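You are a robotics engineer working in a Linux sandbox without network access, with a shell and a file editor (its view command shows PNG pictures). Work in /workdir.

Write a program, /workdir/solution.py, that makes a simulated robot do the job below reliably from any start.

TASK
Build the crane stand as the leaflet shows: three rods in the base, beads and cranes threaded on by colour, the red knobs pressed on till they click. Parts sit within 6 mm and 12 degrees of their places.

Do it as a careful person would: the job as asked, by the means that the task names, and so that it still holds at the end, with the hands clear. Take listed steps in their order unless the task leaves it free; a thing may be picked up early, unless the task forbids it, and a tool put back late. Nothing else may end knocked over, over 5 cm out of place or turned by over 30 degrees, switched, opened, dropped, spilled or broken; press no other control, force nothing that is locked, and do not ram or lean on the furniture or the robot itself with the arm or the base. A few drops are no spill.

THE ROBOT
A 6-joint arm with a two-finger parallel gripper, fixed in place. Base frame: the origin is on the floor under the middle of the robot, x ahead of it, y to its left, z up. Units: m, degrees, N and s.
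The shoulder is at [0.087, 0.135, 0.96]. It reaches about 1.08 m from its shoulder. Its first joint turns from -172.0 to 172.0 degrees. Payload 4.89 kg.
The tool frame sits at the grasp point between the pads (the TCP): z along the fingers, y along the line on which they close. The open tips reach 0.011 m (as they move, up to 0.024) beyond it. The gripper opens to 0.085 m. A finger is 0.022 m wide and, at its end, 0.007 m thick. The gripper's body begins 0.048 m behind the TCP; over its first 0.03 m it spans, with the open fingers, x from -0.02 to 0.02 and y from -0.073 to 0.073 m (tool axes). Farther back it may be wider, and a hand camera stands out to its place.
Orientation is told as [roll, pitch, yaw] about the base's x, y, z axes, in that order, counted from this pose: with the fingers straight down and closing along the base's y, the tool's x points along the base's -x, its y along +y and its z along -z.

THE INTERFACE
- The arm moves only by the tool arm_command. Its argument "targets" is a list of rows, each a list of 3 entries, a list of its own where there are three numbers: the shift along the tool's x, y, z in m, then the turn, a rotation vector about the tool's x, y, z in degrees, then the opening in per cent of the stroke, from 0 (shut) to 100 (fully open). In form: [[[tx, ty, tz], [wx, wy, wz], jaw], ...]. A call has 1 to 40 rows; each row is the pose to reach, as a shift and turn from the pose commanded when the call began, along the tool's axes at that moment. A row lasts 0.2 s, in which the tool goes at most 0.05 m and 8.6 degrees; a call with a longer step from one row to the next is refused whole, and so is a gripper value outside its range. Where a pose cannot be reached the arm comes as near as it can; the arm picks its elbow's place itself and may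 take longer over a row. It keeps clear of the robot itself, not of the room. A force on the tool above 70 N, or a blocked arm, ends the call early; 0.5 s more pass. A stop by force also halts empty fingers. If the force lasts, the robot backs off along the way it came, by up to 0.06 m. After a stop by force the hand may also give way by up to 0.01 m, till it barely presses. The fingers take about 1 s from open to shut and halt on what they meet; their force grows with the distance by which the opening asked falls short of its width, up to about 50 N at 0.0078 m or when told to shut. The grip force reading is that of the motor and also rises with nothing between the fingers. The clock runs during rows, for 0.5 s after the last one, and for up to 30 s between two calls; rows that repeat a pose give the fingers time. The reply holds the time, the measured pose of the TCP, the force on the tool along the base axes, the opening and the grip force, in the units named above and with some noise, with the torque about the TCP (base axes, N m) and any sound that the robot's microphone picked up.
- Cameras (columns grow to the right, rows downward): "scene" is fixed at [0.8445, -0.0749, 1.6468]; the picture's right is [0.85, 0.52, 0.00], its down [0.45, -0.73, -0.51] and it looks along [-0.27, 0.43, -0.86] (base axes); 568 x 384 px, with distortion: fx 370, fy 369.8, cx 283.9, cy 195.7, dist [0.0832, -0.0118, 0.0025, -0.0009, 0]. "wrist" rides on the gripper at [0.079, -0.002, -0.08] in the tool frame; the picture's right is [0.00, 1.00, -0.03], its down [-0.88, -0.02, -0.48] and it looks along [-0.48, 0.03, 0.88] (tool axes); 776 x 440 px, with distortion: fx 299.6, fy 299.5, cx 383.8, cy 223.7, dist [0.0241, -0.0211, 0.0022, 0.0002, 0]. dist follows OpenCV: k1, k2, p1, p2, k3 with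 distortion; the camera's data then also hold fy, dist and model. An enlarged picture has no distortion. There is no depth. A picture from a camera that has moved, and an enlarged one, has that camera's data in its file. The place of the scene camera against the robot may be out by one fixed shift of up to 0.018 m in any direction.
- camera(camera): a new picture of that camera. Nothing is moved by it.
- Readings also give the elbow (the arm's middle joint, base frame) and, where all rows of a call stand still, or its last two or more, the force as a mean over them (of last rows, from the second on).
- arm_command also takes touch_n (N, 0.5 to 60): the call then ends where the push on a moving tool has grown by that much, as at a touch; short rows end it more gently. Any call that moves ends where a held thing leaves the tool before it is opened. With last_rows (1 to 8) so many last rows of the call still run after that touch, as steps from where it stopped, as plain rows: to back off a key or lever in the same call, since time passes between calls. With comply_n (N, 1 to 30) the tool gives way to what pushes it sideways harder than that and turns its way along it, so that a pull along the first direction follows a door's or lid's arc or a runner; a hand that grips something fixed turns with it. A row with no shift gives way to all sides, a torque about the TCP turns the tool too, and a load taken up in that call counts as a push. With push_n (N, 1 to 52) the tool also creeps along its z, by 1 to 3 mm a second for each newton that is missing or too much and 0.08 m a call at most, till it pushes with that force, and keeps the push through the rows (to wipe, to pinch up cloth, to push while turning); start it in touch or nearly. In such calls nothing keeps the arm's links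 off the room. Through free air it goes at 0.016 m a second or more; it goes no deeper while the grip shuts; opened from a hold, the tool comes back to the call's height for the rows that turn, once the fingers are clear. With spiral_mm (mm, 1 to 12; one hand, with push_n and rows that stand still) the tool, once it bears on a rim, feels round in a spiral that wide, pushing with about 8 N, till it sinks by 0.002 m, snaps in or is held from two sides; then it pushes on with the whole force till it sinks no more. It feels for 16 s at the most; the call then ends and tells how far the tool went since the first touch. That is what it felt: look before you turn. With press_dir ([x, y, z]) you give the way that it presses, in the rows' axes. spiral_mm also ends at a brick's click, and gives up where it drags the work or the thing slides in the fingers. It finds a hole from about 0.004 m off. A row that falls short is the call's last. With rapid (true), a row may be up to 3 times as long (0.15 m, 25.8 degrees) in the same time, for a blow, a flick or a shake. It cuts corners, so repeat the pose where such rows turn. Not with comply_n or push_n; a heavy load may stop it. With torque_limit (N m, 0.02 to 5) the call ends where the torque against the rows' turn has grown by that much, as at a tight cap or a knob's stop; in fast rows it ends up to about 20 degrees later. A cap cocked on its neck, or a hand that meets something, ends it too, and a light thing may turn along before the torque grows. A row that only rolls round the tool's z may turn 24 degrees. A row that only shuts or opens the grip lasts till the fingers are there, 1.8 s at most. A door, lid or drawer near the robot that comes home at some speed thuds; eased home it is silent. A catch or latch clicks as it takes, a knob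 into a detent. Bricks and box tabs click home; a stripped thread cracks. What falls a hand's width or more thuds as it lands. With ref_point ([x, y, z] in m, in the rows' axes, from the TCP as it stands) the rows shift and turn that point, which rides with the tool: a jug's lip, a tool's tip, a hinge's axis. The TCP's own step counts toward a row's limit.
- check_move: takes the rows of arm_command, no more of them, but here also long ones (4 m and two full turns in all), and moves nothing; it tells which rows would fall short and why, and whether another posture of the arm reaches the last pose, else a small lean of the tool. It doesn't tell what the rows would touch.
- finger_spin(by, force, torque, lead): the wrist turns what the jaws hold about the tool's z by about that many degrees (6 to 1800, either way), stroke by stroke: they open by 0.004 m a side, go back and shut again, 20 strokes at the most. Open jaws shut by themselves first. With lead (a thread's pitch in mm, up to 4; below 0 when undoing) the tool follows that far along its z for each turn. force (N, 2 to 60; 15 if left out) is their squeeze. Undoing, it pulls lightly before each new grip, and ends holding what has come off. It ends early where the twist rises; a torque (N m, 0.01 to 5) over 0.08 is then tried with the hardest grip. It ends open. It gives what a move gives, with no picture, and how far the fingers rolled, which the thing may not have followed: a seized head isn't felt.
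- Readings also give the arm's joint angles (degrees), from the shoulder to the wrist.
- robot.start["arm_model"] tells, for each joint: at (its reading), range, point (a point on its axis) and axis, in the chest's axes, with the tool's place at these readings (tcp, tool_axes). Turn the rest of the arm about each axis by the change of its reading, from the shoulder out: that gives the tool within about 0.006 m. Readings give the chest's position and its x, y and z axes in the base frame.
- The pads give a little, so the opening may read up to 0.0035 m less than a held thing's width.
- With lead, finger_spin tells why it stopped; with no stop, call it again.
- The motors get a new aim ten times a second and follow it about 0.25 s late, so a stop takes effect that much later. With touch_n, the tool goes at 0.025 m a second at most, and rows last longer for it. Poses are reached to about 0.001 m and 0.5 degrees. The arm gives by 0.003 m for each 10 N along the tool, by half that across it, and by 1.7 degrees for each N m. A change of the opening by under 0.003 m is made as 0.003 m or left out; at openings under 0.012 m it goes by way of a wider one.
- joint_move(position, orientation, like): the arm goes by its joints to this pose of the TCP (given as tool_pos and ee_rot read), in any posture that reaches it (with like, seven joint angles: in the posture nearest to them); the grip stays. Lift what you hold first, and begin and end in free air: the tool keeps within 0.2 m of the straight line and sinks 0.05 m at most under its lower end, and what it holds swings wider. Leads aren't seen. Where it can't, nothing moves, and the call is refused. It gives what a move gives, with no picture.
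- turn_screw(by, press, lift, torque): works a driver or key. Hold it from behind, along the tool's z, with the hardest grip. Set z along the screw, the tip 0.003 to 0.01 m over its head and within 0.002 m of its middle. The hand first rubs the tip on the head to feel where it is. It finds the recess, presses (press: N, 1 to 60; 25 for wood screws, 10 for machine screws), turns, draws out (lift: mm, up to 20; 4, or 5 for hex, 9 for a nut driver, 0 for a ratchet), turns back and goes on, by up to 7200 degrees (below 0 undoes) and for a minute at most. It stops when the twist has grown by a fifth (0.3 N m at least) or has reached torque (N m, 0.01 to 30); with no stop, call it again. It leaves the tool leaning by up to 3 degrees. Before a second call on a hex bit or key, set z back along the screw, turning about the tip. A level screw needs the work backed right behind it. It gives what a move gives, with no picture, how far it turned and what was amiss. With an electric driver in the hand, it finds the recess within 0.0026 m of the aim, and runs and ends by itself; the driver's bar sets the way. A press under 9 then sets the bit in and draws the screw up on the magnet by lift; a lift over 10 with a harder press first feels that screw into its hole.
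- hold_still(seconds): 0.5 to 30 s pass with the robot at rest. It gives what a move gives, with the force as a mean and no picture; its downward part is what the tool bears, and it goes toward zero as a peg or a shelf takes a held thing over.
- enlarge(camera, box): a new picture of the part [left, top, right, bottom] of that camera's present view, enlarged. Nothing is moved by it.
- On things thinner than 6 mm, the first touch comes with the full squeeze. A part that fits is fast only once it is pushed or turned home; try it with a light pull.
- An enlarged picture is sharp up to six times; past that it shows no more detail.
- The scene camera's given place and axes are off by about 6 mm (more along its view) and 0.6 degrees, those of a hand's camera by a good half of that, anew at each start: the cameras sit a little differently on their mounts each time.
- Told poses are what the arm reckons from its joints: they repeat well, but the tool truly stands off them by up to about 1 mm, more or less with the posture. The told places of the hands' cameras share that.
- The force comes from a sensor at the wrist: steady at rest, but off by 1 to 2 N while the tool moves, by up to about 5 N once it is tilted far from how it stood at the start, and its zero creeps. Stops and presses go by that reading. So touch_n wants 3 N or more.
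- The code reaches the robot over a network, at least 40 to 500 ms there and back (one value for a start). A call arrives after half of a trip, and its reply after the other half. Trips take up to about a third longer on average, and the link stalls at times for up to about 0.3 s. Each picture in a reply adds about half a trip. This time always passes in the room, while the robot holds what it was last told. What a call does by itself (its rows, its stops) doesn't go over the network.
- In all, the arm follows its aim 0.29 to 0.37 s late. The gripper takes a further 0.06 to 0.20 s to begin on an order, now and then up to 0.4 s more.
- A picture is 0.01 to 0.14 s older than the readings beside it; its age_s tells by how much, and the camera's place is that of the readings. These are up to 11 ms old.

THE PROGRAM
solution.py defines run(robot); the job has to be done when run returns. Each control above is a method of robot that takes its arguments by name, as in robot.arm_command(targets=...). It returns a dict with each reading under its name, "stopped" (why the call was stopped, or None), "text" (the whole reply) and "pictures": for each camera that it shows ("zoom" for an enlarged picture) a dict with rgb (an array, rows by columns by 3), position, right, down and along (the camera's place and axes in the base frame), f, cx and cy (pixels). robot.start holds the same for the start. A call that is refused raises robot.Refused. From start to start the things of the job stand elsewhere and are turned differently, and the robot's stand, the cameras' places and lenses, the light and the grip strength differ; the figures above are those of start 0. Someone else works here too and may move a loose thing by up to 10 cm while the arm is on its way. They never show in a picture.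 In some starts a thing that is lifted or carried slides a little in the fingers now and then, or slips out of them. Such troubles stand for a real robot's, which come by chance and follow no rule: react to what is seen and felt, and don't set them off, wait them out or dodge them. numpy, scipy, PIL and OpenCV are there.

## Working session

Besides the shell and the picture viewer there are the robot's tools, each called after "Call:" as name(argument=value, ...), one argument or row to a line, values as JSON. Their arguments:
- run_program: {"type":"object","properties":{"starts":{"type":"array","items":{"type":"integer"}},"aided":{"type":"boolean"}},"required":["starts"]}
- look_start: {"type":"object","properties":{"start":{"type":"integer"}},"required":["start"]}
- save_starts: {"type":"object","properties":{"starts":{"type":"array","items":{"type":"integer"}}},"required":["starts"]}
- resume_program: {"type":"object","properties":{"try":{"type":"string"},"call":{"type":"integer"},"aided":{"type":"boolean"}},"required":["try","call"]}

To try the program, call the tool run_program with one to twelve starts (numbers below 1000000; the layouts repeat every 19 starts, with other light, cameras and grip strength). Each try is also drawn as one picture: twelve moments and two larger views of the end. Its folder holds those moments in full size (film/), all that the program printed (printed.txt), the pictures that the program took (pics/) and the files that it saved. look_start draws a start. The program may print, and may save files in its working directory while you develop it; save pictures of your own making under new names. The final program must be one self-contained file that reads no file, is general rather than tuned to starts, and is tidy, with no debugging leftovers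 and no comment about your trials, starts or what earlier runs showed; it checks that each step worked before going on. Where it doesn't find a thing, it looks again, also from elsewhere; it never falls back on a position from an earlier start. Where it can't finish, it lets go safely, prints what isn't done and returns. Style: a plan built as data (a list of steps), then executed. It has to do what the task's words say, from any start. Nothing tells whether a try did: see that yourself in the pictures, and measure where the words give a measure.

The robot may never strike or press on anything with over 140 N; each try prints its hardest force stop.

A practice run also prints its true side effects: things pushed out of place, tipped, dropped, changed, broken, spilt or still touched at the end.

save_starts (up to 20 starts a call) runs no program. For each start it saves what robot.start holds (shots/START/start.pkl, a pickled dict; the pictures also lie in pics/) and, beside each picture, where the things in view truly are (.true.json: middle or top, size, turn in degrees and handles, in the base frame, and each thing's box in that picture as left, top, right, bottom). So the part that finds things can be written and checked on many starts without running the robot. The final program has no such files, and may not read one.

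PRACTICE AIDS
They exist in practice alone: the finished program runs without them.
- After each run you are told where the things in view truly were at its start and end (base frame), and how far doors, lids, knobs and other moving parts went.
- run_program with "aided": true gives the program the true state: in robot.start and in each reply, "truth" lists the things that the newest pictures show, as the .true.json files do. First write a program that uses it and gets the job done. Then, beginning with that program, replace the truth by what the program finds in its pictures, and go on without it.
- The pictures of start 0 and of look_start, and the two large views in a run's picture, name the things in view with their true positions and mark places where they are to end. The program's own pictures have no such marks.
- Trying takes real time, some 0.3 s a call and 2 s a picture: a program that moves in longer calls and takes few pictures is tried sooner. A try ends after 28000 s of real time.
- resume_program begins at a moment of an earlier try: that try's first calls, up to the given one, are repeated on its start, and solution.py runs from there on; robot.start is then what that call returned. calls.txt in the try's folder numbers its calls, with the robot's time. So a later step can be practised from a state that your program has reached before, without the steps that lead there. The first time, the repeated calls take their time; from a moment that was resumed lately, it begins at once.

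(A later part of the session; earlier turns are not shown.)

```bash
cd /workdir && cat src/h_plan.py src/g_bench.py
```

```text
# ---------------------------------------------------------------- choosing grips

# The point of a standing part's axis that is gripped (mm below its top), how far the
# fingertips reach past it at the most, and by how much the fingers squeeze.
GRIPS = {"rod": (18, 14, 3.6), "bead": (9.4, 11, 2), "crane": (4.5, 5, 2), "knob": (6.5, 9, 4)}
HOVER, LIFT = 14 * MM, 20 * MM
STEEPEST_TILT, DETOUR_COST = 62, 120


@dataclass
class Grip:
    """The hand on a part. It also holds when it stops short by the slack; with a skew
    (degrees), the part turns as the fingers close, so that its place is lost."""
    cost: float
    place: np.ndarray
    hand: np.ndarray
    slack: float
    skew: float = 0.0

    def held(self, hand):
        """The part's place in the tool frame once the pads have centred it."""
        place = inverse(hand) @ self.place
        axis = place[:3, 2]
        return place if self.skew else pose(place[:3, 3] * (1, 0, 1),
                                            swing(axis, axis * (1, 0, 1)) @ place[:3, :3])


@dataclass
class Grasp:
    """A grip with a free way in; `aside` is where the part must be set down for a better one."""
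    cost: float
    part: Part
    grip: Grip
    opening: float
    entry: np.ndarray
    aside: np.ndarray = None


@dataclass
class Shove:
    """The shut fingers come in from `entry` and push from `start` by way of `hand` to `end`."""
    cost: float
    hand: np.ndarray = None
    entry: np.ndarray = None
    start: np.ndarray = None
    end: np.ndarray = None


@dataclass
class Stance:
    """How the hand holds a part over a post; `hand` has the part's lower end at the origin."""
    cost: float
    hand: np.ndarray
    drop: float
    views: list


def top_grips(part):
    """Grips that come from the part's upper end."""
    sort = part.sort
    below, deepest, _ = np.multiply(GRIPS[sort.kind], MM)
    height = sort.length - below
    for side, tilt in itertools.product(range(0, 360, 15), (0, -10, 10, -20, 20, -30, 30, -42, 42)):
        askew = abs(wrap(2 * side)) / 2 if sort.kind == "crane" else 0
        cos, sin, _ = heading(abs(tilt))
        bite = min(deepest - 2.5 * MM * ramp(askew, 15, 45), (height - (3 + 11 * sin) * MM) / cos)
        hand = pose(height * UP, hand_axes(side, tilt)) @ pose((bite - finger_reach(sort.width)) * UP)
        yield Grip(0.3 * abs(tilt) + 0.5 * askew, part.place, part.place @ hand, bite / 2)


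def low_grips(part):
    """Grips on a round part in any position, with the fingertips close to what it rests on.
    A lying rod is so thin that they go down until they touch."""
    sort, is_rod = part.sort, part.sort.kind == "rod"
    places = [part.place] + [part.place @ sort.end_over_end] * (sort.kind == "bead")
    shares = (0.7, 0.55, 0.85, 0.4, 0.25) if is_rod else (0.5,)
    for place, (rank, share), swerve, tilt, nudge in itertools.product(
            places, enumerate(shares), range(0, 360, 180 if is_rod else 15),
            (0, 20, -20, 32, -32, 45, -45, 56, 70), (0,) if is_rod else (0, 6, -6)):
        spot, side = apply(place, share * sort.length * UP), bearing(place[:3, 2]) + swerve
        axes, (cos, sin, _) = hand_axes(side, tilt), heading(abs(tilt))
        depth = min(spot[2] - part.lowest + (2.5 if is_rod else -1.5) * MM, 9 * MM)
        ahead = np.clip(depth / np.tan(np.radians(2 * abs(tilt) + 1)), -depth, 11 * MM * cos)
        tips = (spot + (np.sign(tilt) * (11 * MM * cos - ahead) + nudge * MM) * heading(side)
                + (11 * MM * sin - depth) * UP)
        skew = abs(angle_between(axes[:, 1], place[:3, 2]) - 90)
        yield Grip(4 * rank + 2 * abs(nudge) + 0.2 * min(skew, 90 - skew), place,
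                   pose(tips, axes) @ pose(-finger_reach(sort.width) * UP),
                   depth + 2 * MM - 0.3 * sort.width, skew * (skew > 10))


def pushing_hands(scale):
    """(cost, the hand's pose on a crane) with the shut fingertips at a wing, the tail or the neck.
    The narrow sides of the pads push most exactly."""
    limbs = (((0, 42, 18), 0), ((0, -42, 18), 0), ((-31, 0, 26), 15), ((27, 0, 24), 15))
    for (spot, cost), lean, swerve, roll in itertools.product(
            limbs, (20, 45, 60, 72), (0, 30, -30, 60, -60), (90, -90, 0, 180)):
        tips = pose(np.array(spot) * MM * scale) @ turn(UP, bearing(np.array(spot)) + swerve) @ turn(Y_AXIS, lean)
        yield (cost + abs(swerve) / 3 + 20 * (roll % 180 == 0),
               tips @ pose(axes=hand_axes(roll)) @ pose(-finger_reach(0) * UP))


def shoving_hands(part, spot, radius):
    """(cost, the way that the fingertips face, the way that they go, the hand) with the shut
    fingers at a spot of a part. Where they go askew, only their edge is behind the spot."""
    ends = np.array(list(itertools.product((-11, 11), (-7.5, 7.5), [0]))) * MM
    for side, lean, roll in itertools.product(range(0, 360, 15), (0, 25, 42, 55, 72), range(0, 360, 90)):
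        side += round(bearing(part.place[:3, 2]))
        tips = turn(UP, side) @ turn(Y_AXIS, lean) @ pose(axes=hand_axes(roll))
        corners = apply(tips, ends)
        hand = shifted(tips @ pose(-finger_reach(0) * UP),
                       np.r_[spot[:2], part.lowest + 4 * MM - corners[:, 2].min()])
        for face, skew in itertools.product(range(side, side + 360, 90), (0, 1, -1)):
            edge = heading(face + 90)
            if lean or not roll:
                yield (8 * abs(skew), heading(face), (face + 30 * skew) % 360,
                       shifted(hand, skew * ((corners @ edge).max() - radius / 2) * edge))


class Planner:
    """Chooses grips that are free and in reach both where a part lies and where it goes."""

    def __init__(self, pilot):
        self.pilot, self.bench, self.arm = pilot, pilot.bench, pilot.arm
        self.kinematics = pilot.kinematics
        self.tried = []

    def awkwardness(self, hand):
        roll = self.kinematics.solve(hand)[0][0, 5]
        change = norm(turn_vector(self.arm.aim[:3, :3].T @ hand[:3, :3]))
        nearby = norm((self.arm.aim - hand)[:2, 3]) < 0.1
        return (0.3 * angle_between(hand[:3, 2], -UP) + 0.03 * abs(roll) + 0.05 * change * nearby
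                + 500 * self.pilot.overreach(hand))

    def stance(self, load, post):
        """The best way to bring a part (in the tool frame) down on a post, or None."""
        bench, sort = self.bench, load.sort
        unseen = sort.kind == "rod" and not self.pilot.eye.sees(pose(), sort.width, load.place[:3, 3])
        if unseen or angle_between(load.place[:3, 2], -UP) > STEEPEST_TILT:
            return None
        entry, seat, rod = bench.entry(post), bench.seat(sort, post), bench.stacks[post][:1]
        cloud = bench.obstacles(*rod)
        shaft = apply(rod[0].place, rod[0].sort.skin) if rod else np.zeros((0, 3))
        spins = [bearing(bench.base[:3, 0])] if sort.kind == "crane" else range(0, 360, 15)
        hands = [turn(UP, spin) @ inverse(load.place) for spin in spins]
        costs = [self.awkwardness(shifted(hand, entry)) for hand in hands]

        def is_clear(hand):
            return (self.pilot.clearance(hand, sort.width + 8 * MM, cloud) > 3.5 * MM
                    and self.pilot.clearance(hand, sort.width + 4 * MM, shaft) > 3.5 * MM)

        for k in np.argsort(costs):
            above, way = shifted(hands[k], entry + HOVER * UP), line_points(entry, seat, 3 * MM)
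            if not self.kinematics.reaches([above, shifted(hands[k], seat)]):
                continue
            clear = list(itertools.takewhile(lambda p: is_clear(shifted(hands[k], p)), way))
            if len(clear) < min(len(way), 9):
                continue
            views = self.pilot.viewpoints(above, sort.width, entry, load)
            if views:
                drop = (clear[-1] - seat)[2]
                cost = costs[k] + (25 + drop / MM) * (sort.kind == "crane" and drop > 0)
                return Stance(cost, hands[k], drop, views)
        return None

    def setdown(self, load, hand):
        """A pose that leans like this one and puts a held part on a clearing, or None.
        If the part is left lying, the hand must be able to come at it from its top end."""
        pilot, cloud, options = self.pilot, self.bench.obstacles(), []
        for (rank, spot), spin in itertools.product(enumerate(self.bench.clearings), range(0, 360, 30)):
            turned = turn(UP, spin) @ hand
            part = Part(load.sort, turned @ load.place)
            there = shifted(turned, self.bench.on_mat(spot) - np.r_[part.middle[:2], part.lowest])
            if self.kinematics.reaches(there):
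                options.append((2 * rank + self.awkwardness(there), there))
        for _, there in sorted(options, key=lambda option: option[0]):
            part = Part(load.sort, there @ load.place)
            hands = [there, shifted(there, 0.06 * UP)]
            if not part.upright:
                hands.append(pose(part.middle + 0.02 * UP, hand_axes(bearing(-part.place[:3, 2]), 45)))
            axis = apply(part.place, line_points(0 * UP, load.sort.length * UP, 0.02))
            if (all(pilot.is_free(hand, 0.03, cloud) for hand in hands)
                    and norm(axis[:, None] - cloud).min() > (0.06 if load.sort.kind == "crane" else 0.04)):
                return there
        return None

    def detour(self, grip, load):
        """(cost, pose) for setting a part down where it is easier to take, best of all upright."""
        upright, kind = inverse(load.place), load.sort.kind
        ways = [(0, upright)] * (kind != "rod")
        ways += [(30, upright @ turn(Y_AXIS, tip)) for tip in (90, -90)] * (kind != "crane")
        for cost, hand in [(60, grip.hand)] if grip.skew else ways:
            there = self.setdown(load, hand) if angle_between(hand[:3, 2], -UP) < STEEPEST_TILT else None
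            if there is not None:
                return DETOUR_COST + cost, there
        return np.inf, None

    def way_in(self, grip, load, cloud):
        """(room, opening, the pose to come from): from above, or else along the fingers."""
        sort, hand, clearance = load.sort, grip.hand, self.pilot.clearance
        own = apply(grip.place, sort.skin)
        cloud = cloud[cloud[:, 2] > own[:, 2].min() + 2.5 * MM]

        def room_at(offset):
            there = shifted(hand, offset)
            return min(clearance(there, opening, cloud), 3 * clearance(there, opening, own))

        span = np.dot(heading(grip.skew), (sort.width, sort.length, 0))
        for opening in span + np.array([10, 7, 5]) * MM:
            room = room_at(0)
            if room > 6 * MM:
                break
        lowest = min(apply(hand, (x, 0, finger_reach(sort.width)))[2] for x in (-0.011, 0.011))
        above = (min(own[:, 2].max() - lowest, 0.035) + HOVER) * UP
        for back in above, 0.01 * UP - 0.07 * hand[:3, 2]:
            entry = shifted(hand, back)
            if room > MM and self.kinematics.reaches([shifted(entry, LIFT * UP), hand]):
                least = min(*map(room_at, line_points(0 * back, back, 0.01)),
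                            *(clearance(shifted(entry, rise * UP), opening, cloud, load)
                              for rise in np.arange(0, 0.13, 0.015)))
                if least > np.clip(room / 2, MM, 4 * MM):
                    return least, opening, entry
        return 0.0, opening, hand

    def failures(self, hand):
        """How often a grip like this one has been tried in vain."""
        return sum(norm(apply(hand, 0.02 * UP) - apply(other, 0.02 * UP)) < 0.014
                   and abs(hand[:3, 1] @ other[:3, 1]) > 0.8 for other in self.tried)

    def keeps_failing(self, part):
        """True after every second grip that has failed on a part that strayed."""
        return len(self.tried) % 3 == 2 and self.bench.has_strayed(part)

    def best_grasp(self, grips, part, post):
        sort, cloud, best = part.sort, self.bench.obstacles(part), None
        options = [(grip.cost + self.awkwardness(grip.hand) + 200 * self.failures(grip.hand), grip)
                   for grip in grips if self.kinematics.reaches(grip.hand)]
        for cost, grip in sorted(options, key=lambda option: option[0] + 200 * (option[1].skew > 0)):
            limit = best.cost - 4 if best else np.inf
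            if cost + DETOUR_COST * (grip.skew > 0) > limit:
                continue
            load = Part(sort, grip.held(grip.hand))
            room, opening, entry = self.way_in(grip, load, cloud)
            cost += 6 * max(7 - room / MM, 0)
            if room < MM or cost > limit:
                continue
            stance = None if grip.skew else self.stance(load, post)
            if not stance and cost + DETOUR_COST > limit:
                continue
            extra, aside = (stance.cost, None) if stance else self.detour(grip, load)
            if cost + extra < limit:
                best = Grasp(cost + extra, part, grip, opening, entry, aside)
        return best

    def grasp(self, part, post):
        """The best way to take a part that is to go on a post, or None."""
        is_crane = part.sort.kind == "crane"
        grasp = self.best_grasp(top_grips(part), part, post) if is_crane or part.upright else None
        return grasp if grasp or is_crane else self.best_grasp(low_grips(part), part, post)

    def press(self, knob):
        """The pose in which the shut fingertips rest on a knob, or None."""
        top, cloud = apply(knob.place, knob.sort.length * UP), self.bench.obstacles(knob)
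        for tilt, side in itertools.product((0, -8, -16, -28), (0, 45, -45, 90, -90)):
            tips = pose(top, hand_axes(bearing(self.kinematics.hub - top) + side, tilt))
            hand = tips @ pose((-9 * MM * (tilt != 0), 0, -finger_reach(0)))
            if all(self.pilot.is_free(shifted(hand, rise * UP), 0, cloud) for rise in (0, 0.03)):
                return hand
        return None

    def stroke(self, crane, angle):
        """Poses in which the shut fingers come in, push a crane round its rod by as much
        of an angle as there is room for, and leave; or None."""
        pilot, cloud, best = self.pilot, self.bench.obstacles(crane), (np.inf, None)
        own = apply(crane.place, crane.sort.shape.surface(MM))

        def carried(hand, degrees, back=0.0):
            return crane.place @ turn(UP, np.sign(angle) * degrees) @ hand @ pose(-back * UP)

        def is_free(hand):
            return self.kinematics.reaches(hand) and pilot.clearance(hand, 0, cloud) > 4 * MM

        options = [(cost + self.awkwardness(carried(hand, 0)), hand)
                   for cost, hand in pushing_hands(self.bench.scale)]
        for cost, hand in sorted(options, key=lambda option: option[0]):
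            if cost > best[0] or not self.kinematics.reaches(carried(hand, -25)):
                continue
            touch = next((a for a in range(0, -50, -1) if pilot.clearance(carried(hand, a), 0, own) > 0), 0)
            backs = np.linspace(0.05, 0, 9)
            poses = [carried(hand, touch - 8, back) for back in backs]
            if not touch or pilot.clearance(poses[-1], 0, own) < 2 * MM or not all(map(is_free, poses)):
                continue
            turns = list(itertools.takewhile(lambda a: is_free(carried(hand, touch + a)),
                                             line_points([-6], [abs(angle) + 2.5], 2.5)[:, 0]))
            if turns and turns[-1] > 3:
                poses += [carried(hand, touch + a) for a in turns + turns[-1:] * 2]
                poses += [carried(hand, touch + turns[-1] - 8, back) for back in [0, *backs[::-1]]]
                if cost + abs(angle) - turns[-1] < best[0] and self.kinematics.reaches(poses):
                    best = cost + abs(angle) - turns[-1], poses
        return best[1]

    def shove(self, part):
        """How the shut fingers can push a part toward open ground, or None."""
        bench, clearance, is_rod = self.bench, self.pilot.clearance, part.sort.kind == "rod"
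        spot, radius = part.place[:3, 3] if is_rod else part.middle, part.sort.width / (2 - is_rod)
        cloud, own = bench.obstacles(part, wingspan=0.75), apply(part.place, part.sort.skin)
        walls = cloud[(cloud[:, 2] > part.lowest + 4 * MM) & (norm(cloud - spot) < 0.3)]
        everything, best = bench.obstacles(), Shove(np.inf)

        @lru_cache
        def gains(direction):
            """How much better the part is placed after each 5 mm that it can go."""
            way = spot + np.arange(0, 0.061, 0.005)[:, None] * heading(direction)
            room = cdist(way, walls).min(1, initial=1)
            openness = (cdist(way[:, :2], walls[:, :2]) - (walls[:, 2] - spot[2]) / 2).min(1, initial=0.03)
            merit = (openness + 0.15 * norm(way - spot) - 0.02 * bench.over_base(way, 2)) / MM
            return (merit - merit[0])[np.cumprod(room > min(room[0], radius) - MM) > 0]

        def is_free(hand):
            return clearance(hand, 0, cloud) > 1.5 * MM

        def is_way_in(entry, start):
            return self.pilot.is_free(entry, 0, everything) and all(
                is_free(hand) and clearance(hand, 0, own) > 0 for hand in straight(start, entry, 0.007))

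        options = [(cost + self.awkwardness(hand) / 2 + 200 * self.failures(hand), face, direction, hand)
                   for cost, face, direction, hand in shoving_hands(part, spot, radius)
                   if gains(direction).max() > 4 and self.kinematics.reaches(hand)]
        for cost, face, direction, hand in sorted(options, key=lambda o: o[0] - gains(o[2]).max()):
            if cost - gains(direction).max() > best.cost - 5 or not is_free(shifted(hand, -0.015 * face)):
                continue
            behind = [shifted(hand, -back * face) for back in np.arange(0.01, 0.07, 0.003)]
            start = next((there for there in behind if clearance(there, 0, own) > 3 * MM), hand)
            way = [shifted(start, 0.005 * k * heading(direction)) for k in range(14)]
            gain = gains(direction)[:max(len(list(itertools.takewhile(is_free, way))) - 1, 1)]
            end = way[gain.argmax() + 1]
            for entry in shifted(start, 0.05 * UP), start @ pose(-0.1 * UP):
                if (gain.max() > max(4, cost - best.cost) and self.kinematics.reaches([start, end])
                        and is_way_in(entry, start)):
                    best = Shove(cost - gain.max() - 1, hand, entry, start, end)
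        return None if best.hand is None else best


def focus(part):
    """The point of a part that matters for the grip."""
    return apply(part.place, part.sort.length * UP * (0.88 if part.sort.kind == "rod" else 0.6))


# ---------------------------------------------------------------- what is known of the table

class Bench:
    """Where the things stand, and how far the hand stays from them."""

    def __init__(self, base, scale, leaflet):
        self.base, self.scale, self.leaflet = base, scale, leaflet
        self.base_shape, self.sheet = Shape(base_mesh(), scale), Shape(sheet_mesh())
        self.base_skin, self.sheet_skin = self.base_shape.surface(7 * MM), self.sheet.surface(12 * MM)
        sorts = [Sort(kind, scale) for kind in ("rod", "bead", "knob", "ring", "peg")]
        sorts += [Sort("crane", scale, colour) for colour in CRANE_HUES]
        self.sorts = {sort.name: sort for sort in sorts}
        self.loose, self.stacks, self.clearings = [], [[], [], []], []
        self.extent = np.vstack([np.zeros(3), apply(base, self.base_shape.vertices),
                                 apply(leaflet, self.sheet.vertices)])

    def sorts_of(self, *kinds):
        return [sort for kind in kinds for sort in self.sorts.values() if sort.kind == kind]

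    def mm(self, size):
        return size * MM * self.scale

    @property
    def table(self):
        return self.base[2, 3] - self.mm(BASE_SIZE[2])

    @property
    def built(self):
        return [part for stack in self.stacks for part in stack]

    def on_mat(self, point):
        return np.r_[point[:2], self.table + MAT_THICKNESS * MM]

    def over_base(self, points, margin_mm):
        offsets = np.abs(apply(inverse(self.base), points))
        return (offsets < self.mm(np.array(BASE_SIZE) / 2 + margin_mm))[..., :2].all(-1)

    def may_be_loose(self, part):
        """Whether a sighting lies above the table, outside the base, and is no part of the stand."""
        ground = self.base[2, 3] if self.over_base(part.middle, -3) else self.table
        return (part.middle[2] > ground - 8 * MM
                and not any(built.sort is part.sort and overlap(built, part) for built in self.built))

    def has_strayed(self, part):
        """Whether a part has fallen over, or stands where it would get built in."""
        return not part.upright or norm(apply(self.base, self.base_skin) - part.middle).min() < 0.045

    def hole(self, post):
        if self.stacks[post]:
            return apply(self.stacks[post][0].place, self.mm(HOLE_DEPTH) * UP)
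        return apply(self.base, (post - 1) * self.mm(HOLE_PITCH) * X_AXIS)

    def entry(self, post):
        """Where the next part goes in: the hole, or the tip of the rod in it."""
        if not self.stacks[post]:
            return self.hole(post)
        rod = self.stacks[post][0]
        return apply(rod.place, rod.sort.length * UP)

    def seat(self, sort, post):
        """Where the lower end of the next part belongs."""
        hole, entry = self.hole(post), self.entry(post)
        if sort.kind in ("rod", "knob"):
            return entry - self.mm(HOLE_DEPTH if sort.kind == "rod" else KNOB_SET_DEPTH) * UP
        rise = self.mm(FOOT_LENGTH - HOLE_DEPTH) + sum(p.sort.length for p in self.stacks[post][1:])
        return hole + (entry - hole) * rise / (entry - hole)[2]

    def move_base(self, base):
        if base[:3, 0] @ self.base[:3, 0] < 0:
            base = base @ turn(UP, 180)
        for part in self.built:
            part.place = base @ inverse(self.base) @ part.place
        self.base = base

    def screens(self):
        """The big things, behind which no part is looked for."""
        printed = self.leaflet @ pose(7 * MM * Y_AXIS)
        return [(self.sheet, printed)] + [(part.sort.shape, part.place) for part in self.built]

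    def props(self):
        """The base, set a little low so that it hides nothing that lies on it."""
        return [(self.base_shape, shifted(self.base, -4 * MM * UP))]

    def obstacles(self, *without, wingspan=1.0):
        """Points on everything but the given parts; the leaflet is given more room higher up.
        The cranes may be counted narrower than they are, since they turn aside at a touch."""
        sheet = self.sheet_skin * 1.04 + 8 * MM * ramp(self.sheet_skin[:, 1:2], -0.04, 0.02) * UP
        return np.vstack([apply(self.base, self.base_skin), apply(self.leaflet, sheet)] + [
            apply(part.place, part.sort.skin * ((wingspan, wingspan, 1) if part.sort.kind == "crane" else 1))
            for part in self.loose + self.built if part not in without])


def box_room(frame, boxes, cloud):
    """The least distance (0.03 at most) of boxes in a frame from points, and each box's bottom."""
    middles, halves = boxes.mean(1), np.diff(boxes, axis=1)[:, 0] / 2
    local = apply(inverse(frame), cloud)
    point, box = np.nonzero(cdist(local, middles) < norm(halves) + 0.03)
    return (norm(np.maximum(np.abs(local[point] - middles[box]) - halves[box], 0)).min(initial=0.03),
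            apply(frame, middles)[:, 2] - halves @ np.abs(frame[2, :3]))


class Pilot:
    """Finds free poses and free ways for the hand."""

    BONE_RADIUS, TIGHTEST = 0.062, 100

    def __init__(self, arm, eye, bench):
        self.arm, self.eye, self.bench, self.kinematics = arm, eye, bench, arm.kinematics
        camera = eye.mount[:3, 3] / MM
        self.body = np.array([[(-20, -45, -78), (20, 45, -48)], [(-57, -45, -160), (45, 45, -78)],
                              [(40, -22, -135), (camera[0], 22, -78)], [camera - 20, camera + 20]])

    def clearance(self, hand, gap, cloud, load=None):
        """The least distance of hand, wrist and load (a part in the tool frame) from the
        points, and of all but the fingertips from the mats; 0.03 at most."""
        mats = self.bench.table + MAT_THICKNESS * MM
        distance, bottoms = box_room(hand, np.concatenate([finger_boxes(gap), self.body]) * MM, cloud)
        bones = self.kinematics.solve(hand)[1][0]
        tall = cloud[cloud[:, 2] > bones[:, 2].min() - 0.1]
        rooms = [distance, np.delete(bottoms, FINGERTIP_BOXES).min() - mats,
                 cdist(tall, bones).min(initial=1) - self.BONE_RADIUS,
                 bones[:, 2].min() - self.BONE_RADIUS - self.bench.table]
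        if load is not None:
            corners = load.sort.shape.vertices
            distance, bottoms = box_room(hand @ load.place, np.array([[corners.min(0), corners.max(0)]]), cloud)
            rooms += [distance, bottoms[0] - mats]
        return min(rooms)

    def overreach(self, hand):
        """How far hand and wrist stand out of the part of the room that is known to be free."""
        sides = heading(np.arange(0.0, 360, 15)).T
        points = np.vstack([apply(hand, self.eye.mount[:3, 3] * (0.5, 1, 1)), hand[:3, 3],
                            self.kinematics.solve(hand)[1][0, :3]])
        return max(((points @ sides).max(0) - (self.bench.extent @ sides).max(0)).max() - 0.06, 0)

    def route(self, goal, load):
        """A way from the present pose that is as low and direct as the things allow."""
        start, cloud, best = self.arm.aim, self.bench.obstacles(), (self.TIGHTEST, None)
        ends = [(end[:3, 3], self.clearance(end, self.arm.gap, cloud, load)) for end in (start, goal)]

        def tightness(hand):
            wanted = min(20 * MM, *(0.8 * room + 0.1 * norm(hand[:3, 3] - end) for end, room in ends))
            return max(wanted / max(self.clearance(hand, self.arm.gap, cloud, load), 0.02 * MM) - 1, 0)

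        def corners(hand, height, pull, climb):
            """Up to a height and in toward the robot; straight up for as far as the climb."""
            rise, inward = max(height - hand[2, 3], 0), unit((self.kinematics.hub - hand[:3, 3]) * (1, 1, 0))
            return [hand, shifted(hand, min(rise, climb) * UP), shifted(hand, rise * UP + pull * inward)]

        low = min(start[2, 3], goal[2, 3])
        bends = [(0, 0), *itertools.product((0.03, 0.08, 0.16, 0.26), (0, 0.14))]
        for way in sorted(((low + rise, *bend) for rise in np.arange(0, 0.45, 0.03) for bend in bends), key=sum):
            stops = corners(start, *way) + corners(goal, *way)[::-1]
            legs = [(a, b) for a, b in zip(stops, stops[1:]) if not np.allclose(a, b, atol=1e-5)]
            probes = [hand for leg in legs for hand in self.kinematics.glide(*leg, 0.012)] + [goal]
            if not self.kinematics.reaches(probes[1:] + [goal]):
                continue
            for cost in itertools.accumulate(map(tightness, probes)):
                if cost > 0.9 * best[0]:
                    break
            else:
                best = cost, legs
            if best[0] < 0.1:
                break
        if best[1] is None:
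            raise Setback("there is no free way for the hand")
        step = 0.03 if load is None else 0.02
        return [hand for a, b in best[1] for hand in self.kinematics.glide(a, b, step) + [b]] or [goal]

    def go(self, goal, load=None):
        self.arm.fly(self.route(goal, load))

    def is_free(self, hand, gap, cloud, load=None):
        return self.kinematics.reaches(hand) and self.clearance(hand, gap, cloud, load) > 9 * MM

    def viewpoints(self, hand, gap, target, load=None):
        """Two free poses above this one, from which the target is seen from two sides."""
        cloud, found = self.bench.obstacles(), []
        across = unit(hand[:3, 1] * (1, 1, 0))
        back = np.cross(across, UP)
        for rise, ahead, side in itertools.product((0.012, 0.045, 0.09), (0.02, -0.025),
                                                   (0.035, -0.035, 0.085, -0.085)):
            view = shifted(hand, rise * UP + ahead * back + side * across)
            hidden = load is not None and load.sort.shape.hides(
                apply(inverse(load.place), self.eye.mount[:3, 3]),
                apply(inverse(view @ load.place), target + 4 * MM * np.vstack([np.eye(3), -np.eye(3)]))
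            ).any()
            if hidden or not self.eye.sees(view, gap, target) or not self.is_free(view, gap, cloud, load):
                continue
            for other in found:
                if abs((view - other)[:3, 3] @ across) > 0.045:
                    return sorted([other, view], key=lambda T: norm((T - self.arm.aim)[:3, 3]))
            found.append(view)
        return None

    def lookouts(self, point, distance, swerve=0):
        """Views of a point from the left, from above and from the right."""
        return [self.lookout(point, distance, side + swerve, elevation)
                for side, elevation in ((-40, 62), (0, 82), (40, 62))]

    def lookout(self, point, distance, side, elevation):
        """A free pose whose camera looks at a point from about this direction, or None."""
        cloud, homeward = self.bench.obstacles(), bearing(self.kinematics.hub - point)
        for aside, flatter, farther in itertools.product((0, 20, -20), (0, 12, -12, 24, -24), (1, 1.25)):
            around, slope = homeward + side + aside, np.radians(elevation - flatter)
            camera = point + distance * farther * (heading(around) * np.cos(slope) + UP * np.sin(slope))
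            axes = hand_axes(around, elevation - flatter - 74)
            hand = pose(camera - axes @ self.eye.mount[:3, 3], axes)
            if self.is_free(hand, WIDE_OPEN, cloud) and not self.overreach(hand):
                return hand
        return None
```

```bash
cd /workdir && cat src/i_scout.py src/f_arm.py
```

```text
# ---------------------------------------------------------------- looking round

KIT = {"rod": 3, "bead": 6, "knob": 3, "crane": 1, "ring": 3, "peg": 12}
CLOSE_FIELD = {"rod": 0.075, "bead": 0.065, "knob": 0.065, "crane": 0.125}


def look_over_table(arm, eye, scene, span, height):
    """Pictures along an arc round the place that the scene camera is aimed at, two more
    that look out over it, and that place."""
    hub, along = arm.kinematics.hub * (1, 1, 0), np.array(scene["along"])
    aimed_at = scene["position"] + along * (height - 0.45 - scene["position"][2]) / along[2]
    ahead = bearing(aimed_at - hub)

    def picture(side, tilt, level):
        axes = hand_axes(ahead + side + 180, tilt)
        camera = hub + 0.5 * heading(ahead + side) + level * UP
        arm.fly(arm.kinematics.glide(arm.aim, pose(camera - axes @ eye.mount[:3, 3], axes), 0.03))
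        return eye.take()

    return ([picture(side, 2, height) for side in range(-span, span + 1, 15)],
            [picture(side, -32, height - 0.05) for side in (16, 0)], hub + 0.72 * heading(ahead))


def survey(arm, eye, scene):
    """Finds the base and the leaflet."""
    start_height = arm.aim[2, 3]
    for _ in range(3):
        arm.fly(arm.kinematics.glide(arm.aim, shifted(arm.aim, 0.04 * UP), 0.03))
        if eye.calibrate():
            break
    else:
        raise CannotFinish("the wrist camera does not show the fingers")
    for span, rise in ((30, 0.18), (45, 0.24), (60, 0.15)):
        overview, outward, centre = look_over_table(arm, eye, scene, span, start_height + rise)
        centre[2] = rough_level(overview, centre) + 11 * MM
        base = find_base(overview, centre, 0.015 * span)
        leaflet = base and find_leaflet(overview + outward, base.place[2, 3] - BASE_SIZE[2] * MM)
        if leaflet is not None:
            facing = turn(UP, 0 if base.place[:3, 0] @ leaflet[:3, 0] > 0 else 180)
            return Bench(base.place @ facing, base.scale, leaflet), overview
    raise CannotFinish("the base and the leaflet were not both found")


class Scout:
    """Keeps the knowledge of the table up to date."""

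    def __init__(self, pilot):
        self.pilot, self.bench, self.arm, self.eye = pilot, pilot.bench, pilot.arm, pilot.eye
        self.searched, self.lost = [], []

    def pictures_from(self, views, point, field, load=None):
        pictures = []
        for view in views:
            if view is not None:
                self.pilot.go(view, load)
                pictures.append(self.eye.take(point, field))
        return pictures

    def read_colours(self):
        bench = self.bench
        for side, elevation in ((0, 50), (20, 40), (-20, 40), (0, 65)):
            middle = apply(bench.leaflet, (-0.085, 0.01, 0))
            view = self.pilot.lookout(middle, 0.48, side, elevation)
            for picture in self.pictures_from([view], middle, 0.25):
                leaflet, colours = read_leaflet(picture, bench.leaflet, bench.table)
                if colours:
                    bench.leaflet = leaflet
                    return colours
        raise CannotFinish("the colours on the leaflet could not be read")

    def known(self, sort):
        return [part for part in self.bench.loose if part.sort is sort]

    def unbuilt(self, sort):
        return KIT[sort.kind] - sum(part.sort is sort for part in self.bench.built)

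    def was_lost(self, part):
        """Whether a part has been sought in vain at this very place."""
        return any(other.sort is part.sort and overlap(part, other) for other in self.lost)

    def register(self, pictures, centre, radius, sorts, fallen=False):
        """Notes the parts in the pictures; clear new sightings displace the others."""
        bench = self.bench
        rises = np.linspace(bench.table, bench.base[2, 3], 4) - centre[2] if fallen else (0,)
        for sort in filter(self.unbuilt, sorts):
            screens = bench.screens() + [(part.sort.shape, part.place) for part in bench.loose
                                         if part.sort.kind == "crane" != sort.kind]
            older = sorted(self.known(sort), key=lambda part: -norm(part.middle - centre))
            expected = [part for part in older if norm(part.middle - centre) < radius
                        and all(picture.shows(part.middle)[0] for picture in pictures)]
            seen = []
            finder = Finder(sort, pictures, centre, radius, screens, bench.props())
            for fit in finder.find(expected, rises, fallen):
                part = Part(sort, fit.place, fit.evidence > CLEAR_EVIDENCE)
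                if not bench.may_be_loose(part):
                    continue
                part.sure |= any(other.sure for other in older if overlap(other, part))
                older = [other for other in older if not overlap(other, part)]
                seen += [part] if part.sure or not self.was_lost(part) else []
            for part in expected:
                part.sure = False
            kept = sorted(seen + older, key=lambda part: not part.sure)[:self.unbuilt(sort)]
            bench.loose = [part for part in bench.loose if part.sort is not sort] + kept
        bench.extent = np.vstack([bench.extent] + [part.middle for part in bench.loose if part.sure])

    def search(self, point):
        """Looks closely at the table round a point, each time from other sides."""
        bench, centre = self.bench, self.bench.on_mat(point)
        visits = sum(norm(centre - other) < 0.05 for other in self.searched)
        self.searched.append(centre)
        self.arm.set_gap(WIDE_OPEN)
        views = self.pilot.lookouts(centre, (0.4, 0.32)[visits % 2], (0, 25, -25)[visits % 3])
        pictures = self.pictures_from(views, centre, 0.35)
        if len(pictures) > 1:
            sorts = bench.sorts_of("crane", "rod", "bead", "knob")
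            self.register(pictures, centre, 0.22, sorts + bench.sorts_of("ring", "peg"))
            self.register(pictures, centre, 0.22, self.missing(sorts), fallen=True)

    def missing(self, sorts):
        return [sort for sort in sorts
                if sum(part.sure for part in self.known(sort)) < self.unbuilt(sort)]

    def search_for(self, sorts, point, most):
        """Searches at the point, at unsure sightings and ever farther off until none is missing."""
        bench, hub = self.bench, self.arm.kinematics.hub * (1, 1, 0)
        ahead = bearing(bench.base[:3, 3] - hub)
        places = [hub + radius * heading(ahead + side) for radius, step in ((0.62, 20), (0.86, 16))
                  for side in np.arange(-3, 4) * step]
        places = [point] + sorted(places, key=lambda place: norm((place - point)[:2]))
        first = len(self.searched)
        while self.missing(sorts) and places and len(self.searched) < first + most:
            hints = [part.middle for sort in self.missing(sorts) for part in self.known(sort)
                     if not part.sure and all(norm((part.middle - other)[:2]) > 0.08
                                              for other in [point] + self.searched[first:])]
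            self.search(hints[0] if hints and len(self.searched) > first else places.pop(0))

    def take_stock(self, overview):
        bench = self.bench
        self.register(overview, bench.on_mat(bench.base[:3, 3]), 0.65,
                      bench.sorts_of("crane", "knob", "bead", "ring"))
        for kinds in (("rod", "bead", "knob", "ring"), ("crane",)):
            middles = [part.middle for part in bench.loose if part.sort.kind in kinds]
            self.search_for(bench.sorts_of(*kinds[:3]), np.mean(middles or [bench.base[:3, 3]], 0), 5)
        things = np.vstack([apply(bench.base, bench.base_skin)]
                           + [apply(part.place, part.sort.skin) for part in bench.loose])
        bench.clearings = find_clearings(overview, bench.on_mat(bench.base[:3, 3]), things)

    def find_base_again(self, load=None):
        bench = self.bench
        middle = bench.base[:3, 3]
        views = [self.pilot.lookout(middle, 0.46, side, 66) for side in (-40, 0, 40)]
        pictures = self.pictures_from(views, middle, 0.55, load)
        fit = find_base(pictures, middle, 0.35) if len(pictures) > 1 else None
        if fit:
            bench.move_base(shifted(fit.place, (middle[2] - fit.place[2, 3]) * UP))

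    def fit_in_place(self, part, pictures):
        """The fit of a part that is thought to sit on a rod, turned any way."""
        sort, frame = part.sort, pose(part.middle)
        others = [(other.sort.shape, other.place) for other in self.bench.built
                  if other is not part and other.sort.kind != "rod" and other.middle[2] > part.middle[2]]
        rough, sharp = ([Match(sort.shape, p.coarse(part.middle, detail), sort.hue, others)
                         for p in pictures] for detail in (1.3, 3.5))
        spins, turn_sd = (range(0, 180, 12), (1, 1, 10)) if sort.kind == "crane" else ([0], 0)
        shift_sd = np.array([2, 2, 2 if len(pictures) > 1 else 0.02]) * MM
        fit = max((refine(rough, part.place @ turn(UP, spin), shift_sd, turn_sd, (7, 4, 2), frame)
                   for spin in spins), key=lambda fit: fit.evidence)
        ways = Part(sort, fit.place).lookalikes() if sort.kind == "crane" else [fit.place]
        fit = max((refine(sharp, way, shift_sd, turn_sd, (4, 3, 2), frame) for way in ways),
                  key=lambda fit: fit.evidence)
        if fit.score < GOOD_FIT or norm((fit.place - part.place)[:3, 3]) > 6 * MM:
            return None
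        part.place = pose(part.place[:3, 3]) @ turn(UP, bearing(fit.place[:3, 0]))
        return fit

    def view_posts(self, posts, sides, elevation):
        """For each of these posts, pictures from the nearer long side of the stand."""
        bench, shots = self.bench, []
        points = [bench.hole(post) + bench.mm(75) * UP for post in posts]
        middle = np.mean(points, 0)
        front = wrap(2 * (bearing(bench.base[:3, 1]) - bearing(self.arm.kinematics.hub - middle))) / 2
        for side in sides:
            view = self.pilot.lookout(middle, 0.28, np.clip(front, -65, 65) + side, elevation)
            if view is not None:
                self.pilot.go(view)
                shots.append([self.eye.take(point, 0.17) for point in points])
        return [[row[k] for row in shots] for k in range(len(posts))]

    def sees_in_place(self, part, pictures):
        if part.sort.kind != "rod":
            return self.fit_in_place(part, pictures) is not None
        tip = part.place @ pose(part.sort.length * UP)
        fit = measure_tip(tip, 30, pictures, np.array([5, 5, 0]) * MM)
        return fit.score > FAIR_FIT

    def sight_cranes(self, elevation):
        """For each crane on the stand, the turn that would make it face as the leaflet shows."""
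        bench, turns = self.bench, {}
        for stack, pictures in zip(bench.stacks, self.view_posts(range(3), (-22, 22), elevation)):
            for crane in [part for part in stack[::-1] if part.sort.kind == "crane"]:
                if not self.sees_in_place(crane, pictures):
                    self.find_base_again()
                    raise Setback(f"the {crane.sort.name} is not seen in its place")
                turns[crane] = wrap(bearing(bench.base[:3, 0]) - bearing(crane.place[:3, 0]))
        return turns

    def sight_cranes_near(self, part):
        """A part that fell by the stand may have turned the cranes."""
        if any(built.sort.kind == "crane" and norm(built.middle - part.middle) < 0.13
               for built in self.bench.built):
            with suppress(Setback):
                self.sight_cranes(40)

    def sight_post(self, post, pictures):
        """Measures where the next part goes in; False if that is not seen where expected."""
        bench, stack = self.bench, self.bench.stacks[post]
        entry = bench.entry(post)
        if not stack:
            fit = measure_shape(Shape(hole_mesh(), bench.scale), None, pose(entry), pictures, 8 * MM)
            if fit.worst > FAIR_FIT:
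                bench.base = shifted(bench.base, fit.place[:3, 3] - entry)
            return fit.worst > FAIR_FIT
        rod, reach = stack[0], np.array([6, 6, 1.5]) * MM
        bare = (entry - bench.seat(bench.sorts["bead"], post))[2]
        if bare < 0.02:
            crane = self.fit_in_place(stack[-1], pictures)
            if crane is None:
                return False
            top = apply(crane.place, stack[-1].sort.length * UP)
            entry, reach = top + bare * rod.place[:3, 2], np.full(3, 1.5 * MM)
        fit = measure_tip(pose(entry, rod.place[:3, :3]), min(bare / MM - 2, 30), pictures, reach)
        if fit.worst > FAIR_FIT:
            entry = fit.place[:3, 3]
        elif bare >= 0.02:
            return False
        axis = unit(entry - rod.place[:3, 3])
        rod.place = pose(entry - rod.sort.length * axis, swing(UP, axis))
        return True

    def sight_load(self, load):
        """Measures how the part sits in the fingers, where it may have slid."""
        picture = self.eye.take(apply(self.arm.at @ load.place, 0.015 * UP),
                                0.075 if load.sort.kind in ("rod", "crane") else 0.055)
        load.place = fit_in_hand(load, picture)
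        if load.sort.kind == "knob":
            find_bore(load, picture.in_frame(picture.hand))

    def sight_bore(self, knob, pictures):
        """Learns which end of a knob is bored: from these pictures, else from a look at an end."""
        side = wrap(2 * (bearing(knob.place[:3, 2]) - bearing(self.arm.kinematics.hub - knob.middle))) / 2
        ends = (picture for end in (0, 180) for picture in self.pictures_from(
            [self.pilot.lookout(knob.middle, 0.22, side + end, 42)], knob.middle, 0.125))
        return any(find_bore(knob, picture) for picture in itertools.chain(pictures, ends))

    def note_touch(self, rod, sunk):
        """The foot of a held rod met the base when it was thought to be sunk this far.
        That tells how far it is along the camera's line of sight."""
        foot = rod.place[:3, 3]
        ray = foot - self.eye.mount[:3, 3]
        rod.place = swung_to(rod, foot + ray * sunk / (self.arm.at[2, :3] @ ray))


# ---------------------------------------------------------------- the arm and its camera

WIDE_OPEN = 0.085
ROWS_PER_CALL = 40


class Kinematics:
    """The arm's joints for given poses of the hand, with the elbow up."""

    def __init__(self, start):
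        model, chest = start["arm_model"], np.array(start["chest position"])
        points, axes = np.array(model["point"]) + chest, np.array(model["axis"])
        across = unit(axes[1])
        wrist = points[5] + axes[5] * ((points[6] - points[5]) @ axes[5])
        self.hub = points[0]
        self.upper, self.fore, self.link = (
            norm(np.cross(b - a, across))
            for a, b in ((points[1], points[3]), (points[3], points[4]), (points[4], wrist)))
        self.side = (wrist - self.hub) @ across
        self.hand = norm(np.array(model["tcp"]) + chest - wrist)
        self.limits = np.delete(model["range"], 2, 0) + (5, -5)
        self.limits[2] = (18, 150)
        self.limits[3] = (0, 235)
        self.limits[4] = (25, 155)

    def solve(self, hands):
        """The joint angles, and points along the wrist and the forearm."""
        hands = np.reshape(hands, (-1, 4, 4))
        x, z = hands[:, :3, 0], hands[:, :3, 2]
        wrist = hands[:, :3, 3] - self.hand * z
        arm = wrist - self.hub
        q1 = bearing(arm) - np.degrees(np.arcsin(np.clip(self.side / norm(arm[:, :2]), -1, 1)))
        out, across = heading(q1), heading(q1 + 90)
        link = unit(np.cross(z, across))
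        knuckle = wrist - self.link * link
        r, h = np.sum((knuckle - self.hub) * out, 1), knuckle[:, 2] - self.hub[2]
        bend = np.arccos(np.clip((r * r + h * h - self.upper ** 2 - self.fore ** 2)
                                 / (2 * self.upper * self.fore), -1, 1))
        lean = np.arctan2(r, h) - np.arctan2(self.fore * np.sin(bend),
                                             self.upper + self.fore * np.cos(bend))
        q4 = np.degrees(lean + bend + np.arctan2(link[:, 2], np.sum(link * out, 1)))
        q6 = np.degrees(np.arctan2(np.sum(np.cross(x, link) * z, 1), -np.sum(link * x, 1)))
        joints = np.stack([q1, np.degrees(lean), np.degrees(bend), q4, angle_between(across, z), q6], 1)
        elbow = self.hub + self.upper * (np.sin(lean)[:, None] * out + np.cos(lean)[:, None] * UP)
        forearm = np.linspace(knuckle - self.side * across, elbow, 6)
        return joints, np.stack([wrist + 0.06 * z, wrist, knuckle, *forearm[:4]], 1)

    def reaches(self, hands):
        """Whether the arm can go through these poses, one after the other."""
        joints = self.solve(hands)[0]
        return bool(((joints > self.limits[:, 0]) & (joints < self.limits[:, 1])).all()
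                    and (np.abs(np.diff(joints, axis=0)) < 70).all())

    def glide(self, a, b, step):
        """Poses from a to b that ease in and out and keep the wrist off its stop."""
        joints = self.solve([a, b])[0]
        spin = np.diff(joints[:, 0] - joints[:, 5])[0]
        level = [swing(T[:3, 2], -UP) @ T[:3, 1] for T in (a, b)]
        spin += wrap(bearing(level[1]) - bearing(level[0]) - spin)
        rest = turn_vector((turn(UP, spin) @ a)[:3, :3].T @ b[:3, :3])
        way = b[:3, 3] - a[:3, 3]
        count = int(np.ceil(max(norm(way) / step, (abs(spin) + norm(rest)) / 5.6, 1)))
        shares = np.arange(1, count + 1) / count
        return [pose(a[:3, 3] + way * t, (turn(UP, spin * t) @ a @ turn(rest, norm(rest) * t))[:3, :3])
                for t in shares ** 2 * (3 - 2 * shares)]


def straight(a, b, step):
    """Evenly spaced poses from a (left out) to b."""
    rest, way = turn_vector(a[:3, :3].T @ b[:3, :3]), b[:3, 3] - a[:3, 3]
    count = int(np.ceil(max(norm(way) / step, norm(rest) / 4, 1)))
    return [shifted(a @ turn(rest, norm(rest) * t), way * t) for t in np.arange(1, count + 1) / count]


class Arm:
    """Moves the hand along poses in the base frame and keeps the newest readings."""

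    def __init__(self, robot):
        self.robot, self.kinematics = robot, Kinematics(robot.start)
        self.at = self.gap = self.force = None
        self.clicks = 0
        self.note(robot.start)
        self.aim, self.opening = self.at, WIDE_OPEN

    def note(self, reply):
        axes = Rotation.from_euler("xyz", reply["ee_rot"], degrees=True).as_matrix()
        self.at = pose(reply["tool_pos"], axes @ np.diag([-1.0, 1.0, -1.0]))
        self.gap = reply["finger_gap"]
        self.force = np.array(reply.get("mean force", reply["force"]), float)
        self.listen(reply)

    def listen(self, reply):
        self.clicks += any(word in str(reply.get("heard")) for word in ("snap", "click"))
        return reply

    def follow(self, poses, **options):
        """Goes through the poses; True if something stopped the hand on the way."""
        for first in range(0, len(poses), ROWS_PER_CALL):
            chunk = poses[first:first + ROWS_PER_CALL]
            rows = [[step[:3, 3].tolist(), turn_vector(step[:3, :3]).tolist(),
                     float(100 * self.opening / WIDE_OPEN)] for step in inverse(self.aim) @ chunk]
            reply = self.robot.arm_command(targets=rows, **options)
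            self.note(reply)
            stopped = reply["stopped"]
            self.aim = self.at if stopped or "push_n" in options else chunk[-1]
            if stopped and "left the tool" in stopped:
                raise Slipped("it slipped out of the fingers")
            if stopped:
                return True
        return False

    def fly(self, poses):
        """Goes through free air, where the readings also tell what pose is commanded."""
        if self.follow(poses):
            raise Setback("the hand was stopped on its way")
        shift = self.at[:3, 3] - self.aim[:3, 3]
        twist = turn_vector(self.aim[:3, :3].T @ self.at[:3, :3])
        trust = 1.0 if norm(shift) > 1.5 * MM or norm(twist) > 0.8 else 0.2
        self.aim = shifted(self.aim @ turn(twist, trust * norm(twist)), trust * shift)

    def back_off(self):
        self.follow(straight(self.aim, self.aim @ pose(-0.05 * UP), 0.01))

    def set_gap(self, gap):
        if abs(gap - self.opening) > 0.1 * MM:
            self.opening = float(np.clip(gap, 0, WIDE_OPEN))
            self.follow([self.aim] * 2)

    def holds(self):
        return self.gap > self.opening + 0.5 * MM

    def close_on(self, gap):
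        """Whether the fingers meet something a little before this gap."""
        self.set_gap(gap)
        return self.holds() and self.gap < gap + 7 * MM


class Eye:
    """The wrist camera. Its true place on the hand is found from the look of the pads."""

    def __init__(self, robot, arm):
        self.robot, self.arm, self.lens = robot, arm, robot.start["pictures"]["wrist"]
        self.told_mounts = [inverse(arm.at) @ self.told(self.lens)]
        self.mount, self.cast = self.told_mounts[0], np.ones(3)
        self.size = np.array(self.lens["rgb"].shape[1::-1])

    @staticmethod
    def told(shot):
        axes = np.array([shot["right"], shot["down"], shot["along"]]).T
        return pose(shot["position"], Rotation.from_matrix(axes).as_matrix())

    def pixel(self, hand, point):
        """Where a point appears in the whole picture, and its depth."""
        p = apply(inverse(hand @ self.mount), point)
        return self.lens["f"] * p[:2] / max(p[2], 1e-3) + (self.lens["cx"], self.lens["cy"]), p[2]

    def sees(self, hand, gap, point):
        pixel = self.pixel(hand, point)[0]
        around = apply(inverse(hand), point) + 3 * MM * np.vstack([np.eye(3), -np.eye(3)])
        return (((pixel > 25) & (pixel < self.size - 25)).all()
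                and not finger_shape(round(gap, 3)).hides(self.mount[:3, 3], around).any())

    def shoot(self, point, field):
        if point is None:
            return self.arm.listen(self.robot.camera(camera="wrist"))["pictures"]["wrist"]
        pixel, depth = self.pixel(self.arm.at, point)
        half = self.size / 2 * np.clip(field * self.lens["f"] / depth / self.size[1], 1 / 6, 0.9)
        middle = np.clip(pixel, half, self.size - half)
        box = [int(v) for v in (*(middle - half), *(middle + half))]
        return self.arm.listen(self.robot.enlarge(camera="wrist", box=box))["pictures"]["zoom"]

    def take(self, point=None, field=None):
        """The whole view, or one that is `field` metres high round a point."""
        shot = self.shoot(point, field)
        self.told_mounts.append(inverse(self.arm.at) @ self.told(shot))
        mean = np.mean(self.told_mounts, 0)
        hand = self.told(shot) @ inverse(pose(mean[:3, 3], Rotation.from_matrix(mean[:3, :3]).as_matrix()))
        return Picture(shot, hand @ self.mount, hand, self.arm.gap, self.cast)

    def calibrate(self):
        """Whether the pads were seen well enough."""
        pictures = []
        for gap, field in ((0.02, 0.05), (WIDE_OPEN, 0.085)):
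            self.arm.set_gap(gap)
            shot = self.shoot(apply(self.arm.at, (0.011, 0, finger_reach(gap) - 0.019)), field)
            pictures.append(Picture(shot, self.told_mounts[0], pose(), self.arm.gap))
        pads = fit_pads(pictures)
        if pads.score > GOOD_FIT:
            self.mount = inverse(pads.place) @ self.told_mounts[0]
            self.cast = colour_cast(pictures[-1], pads.place)
        return pads.score > GOOD_FIT
```

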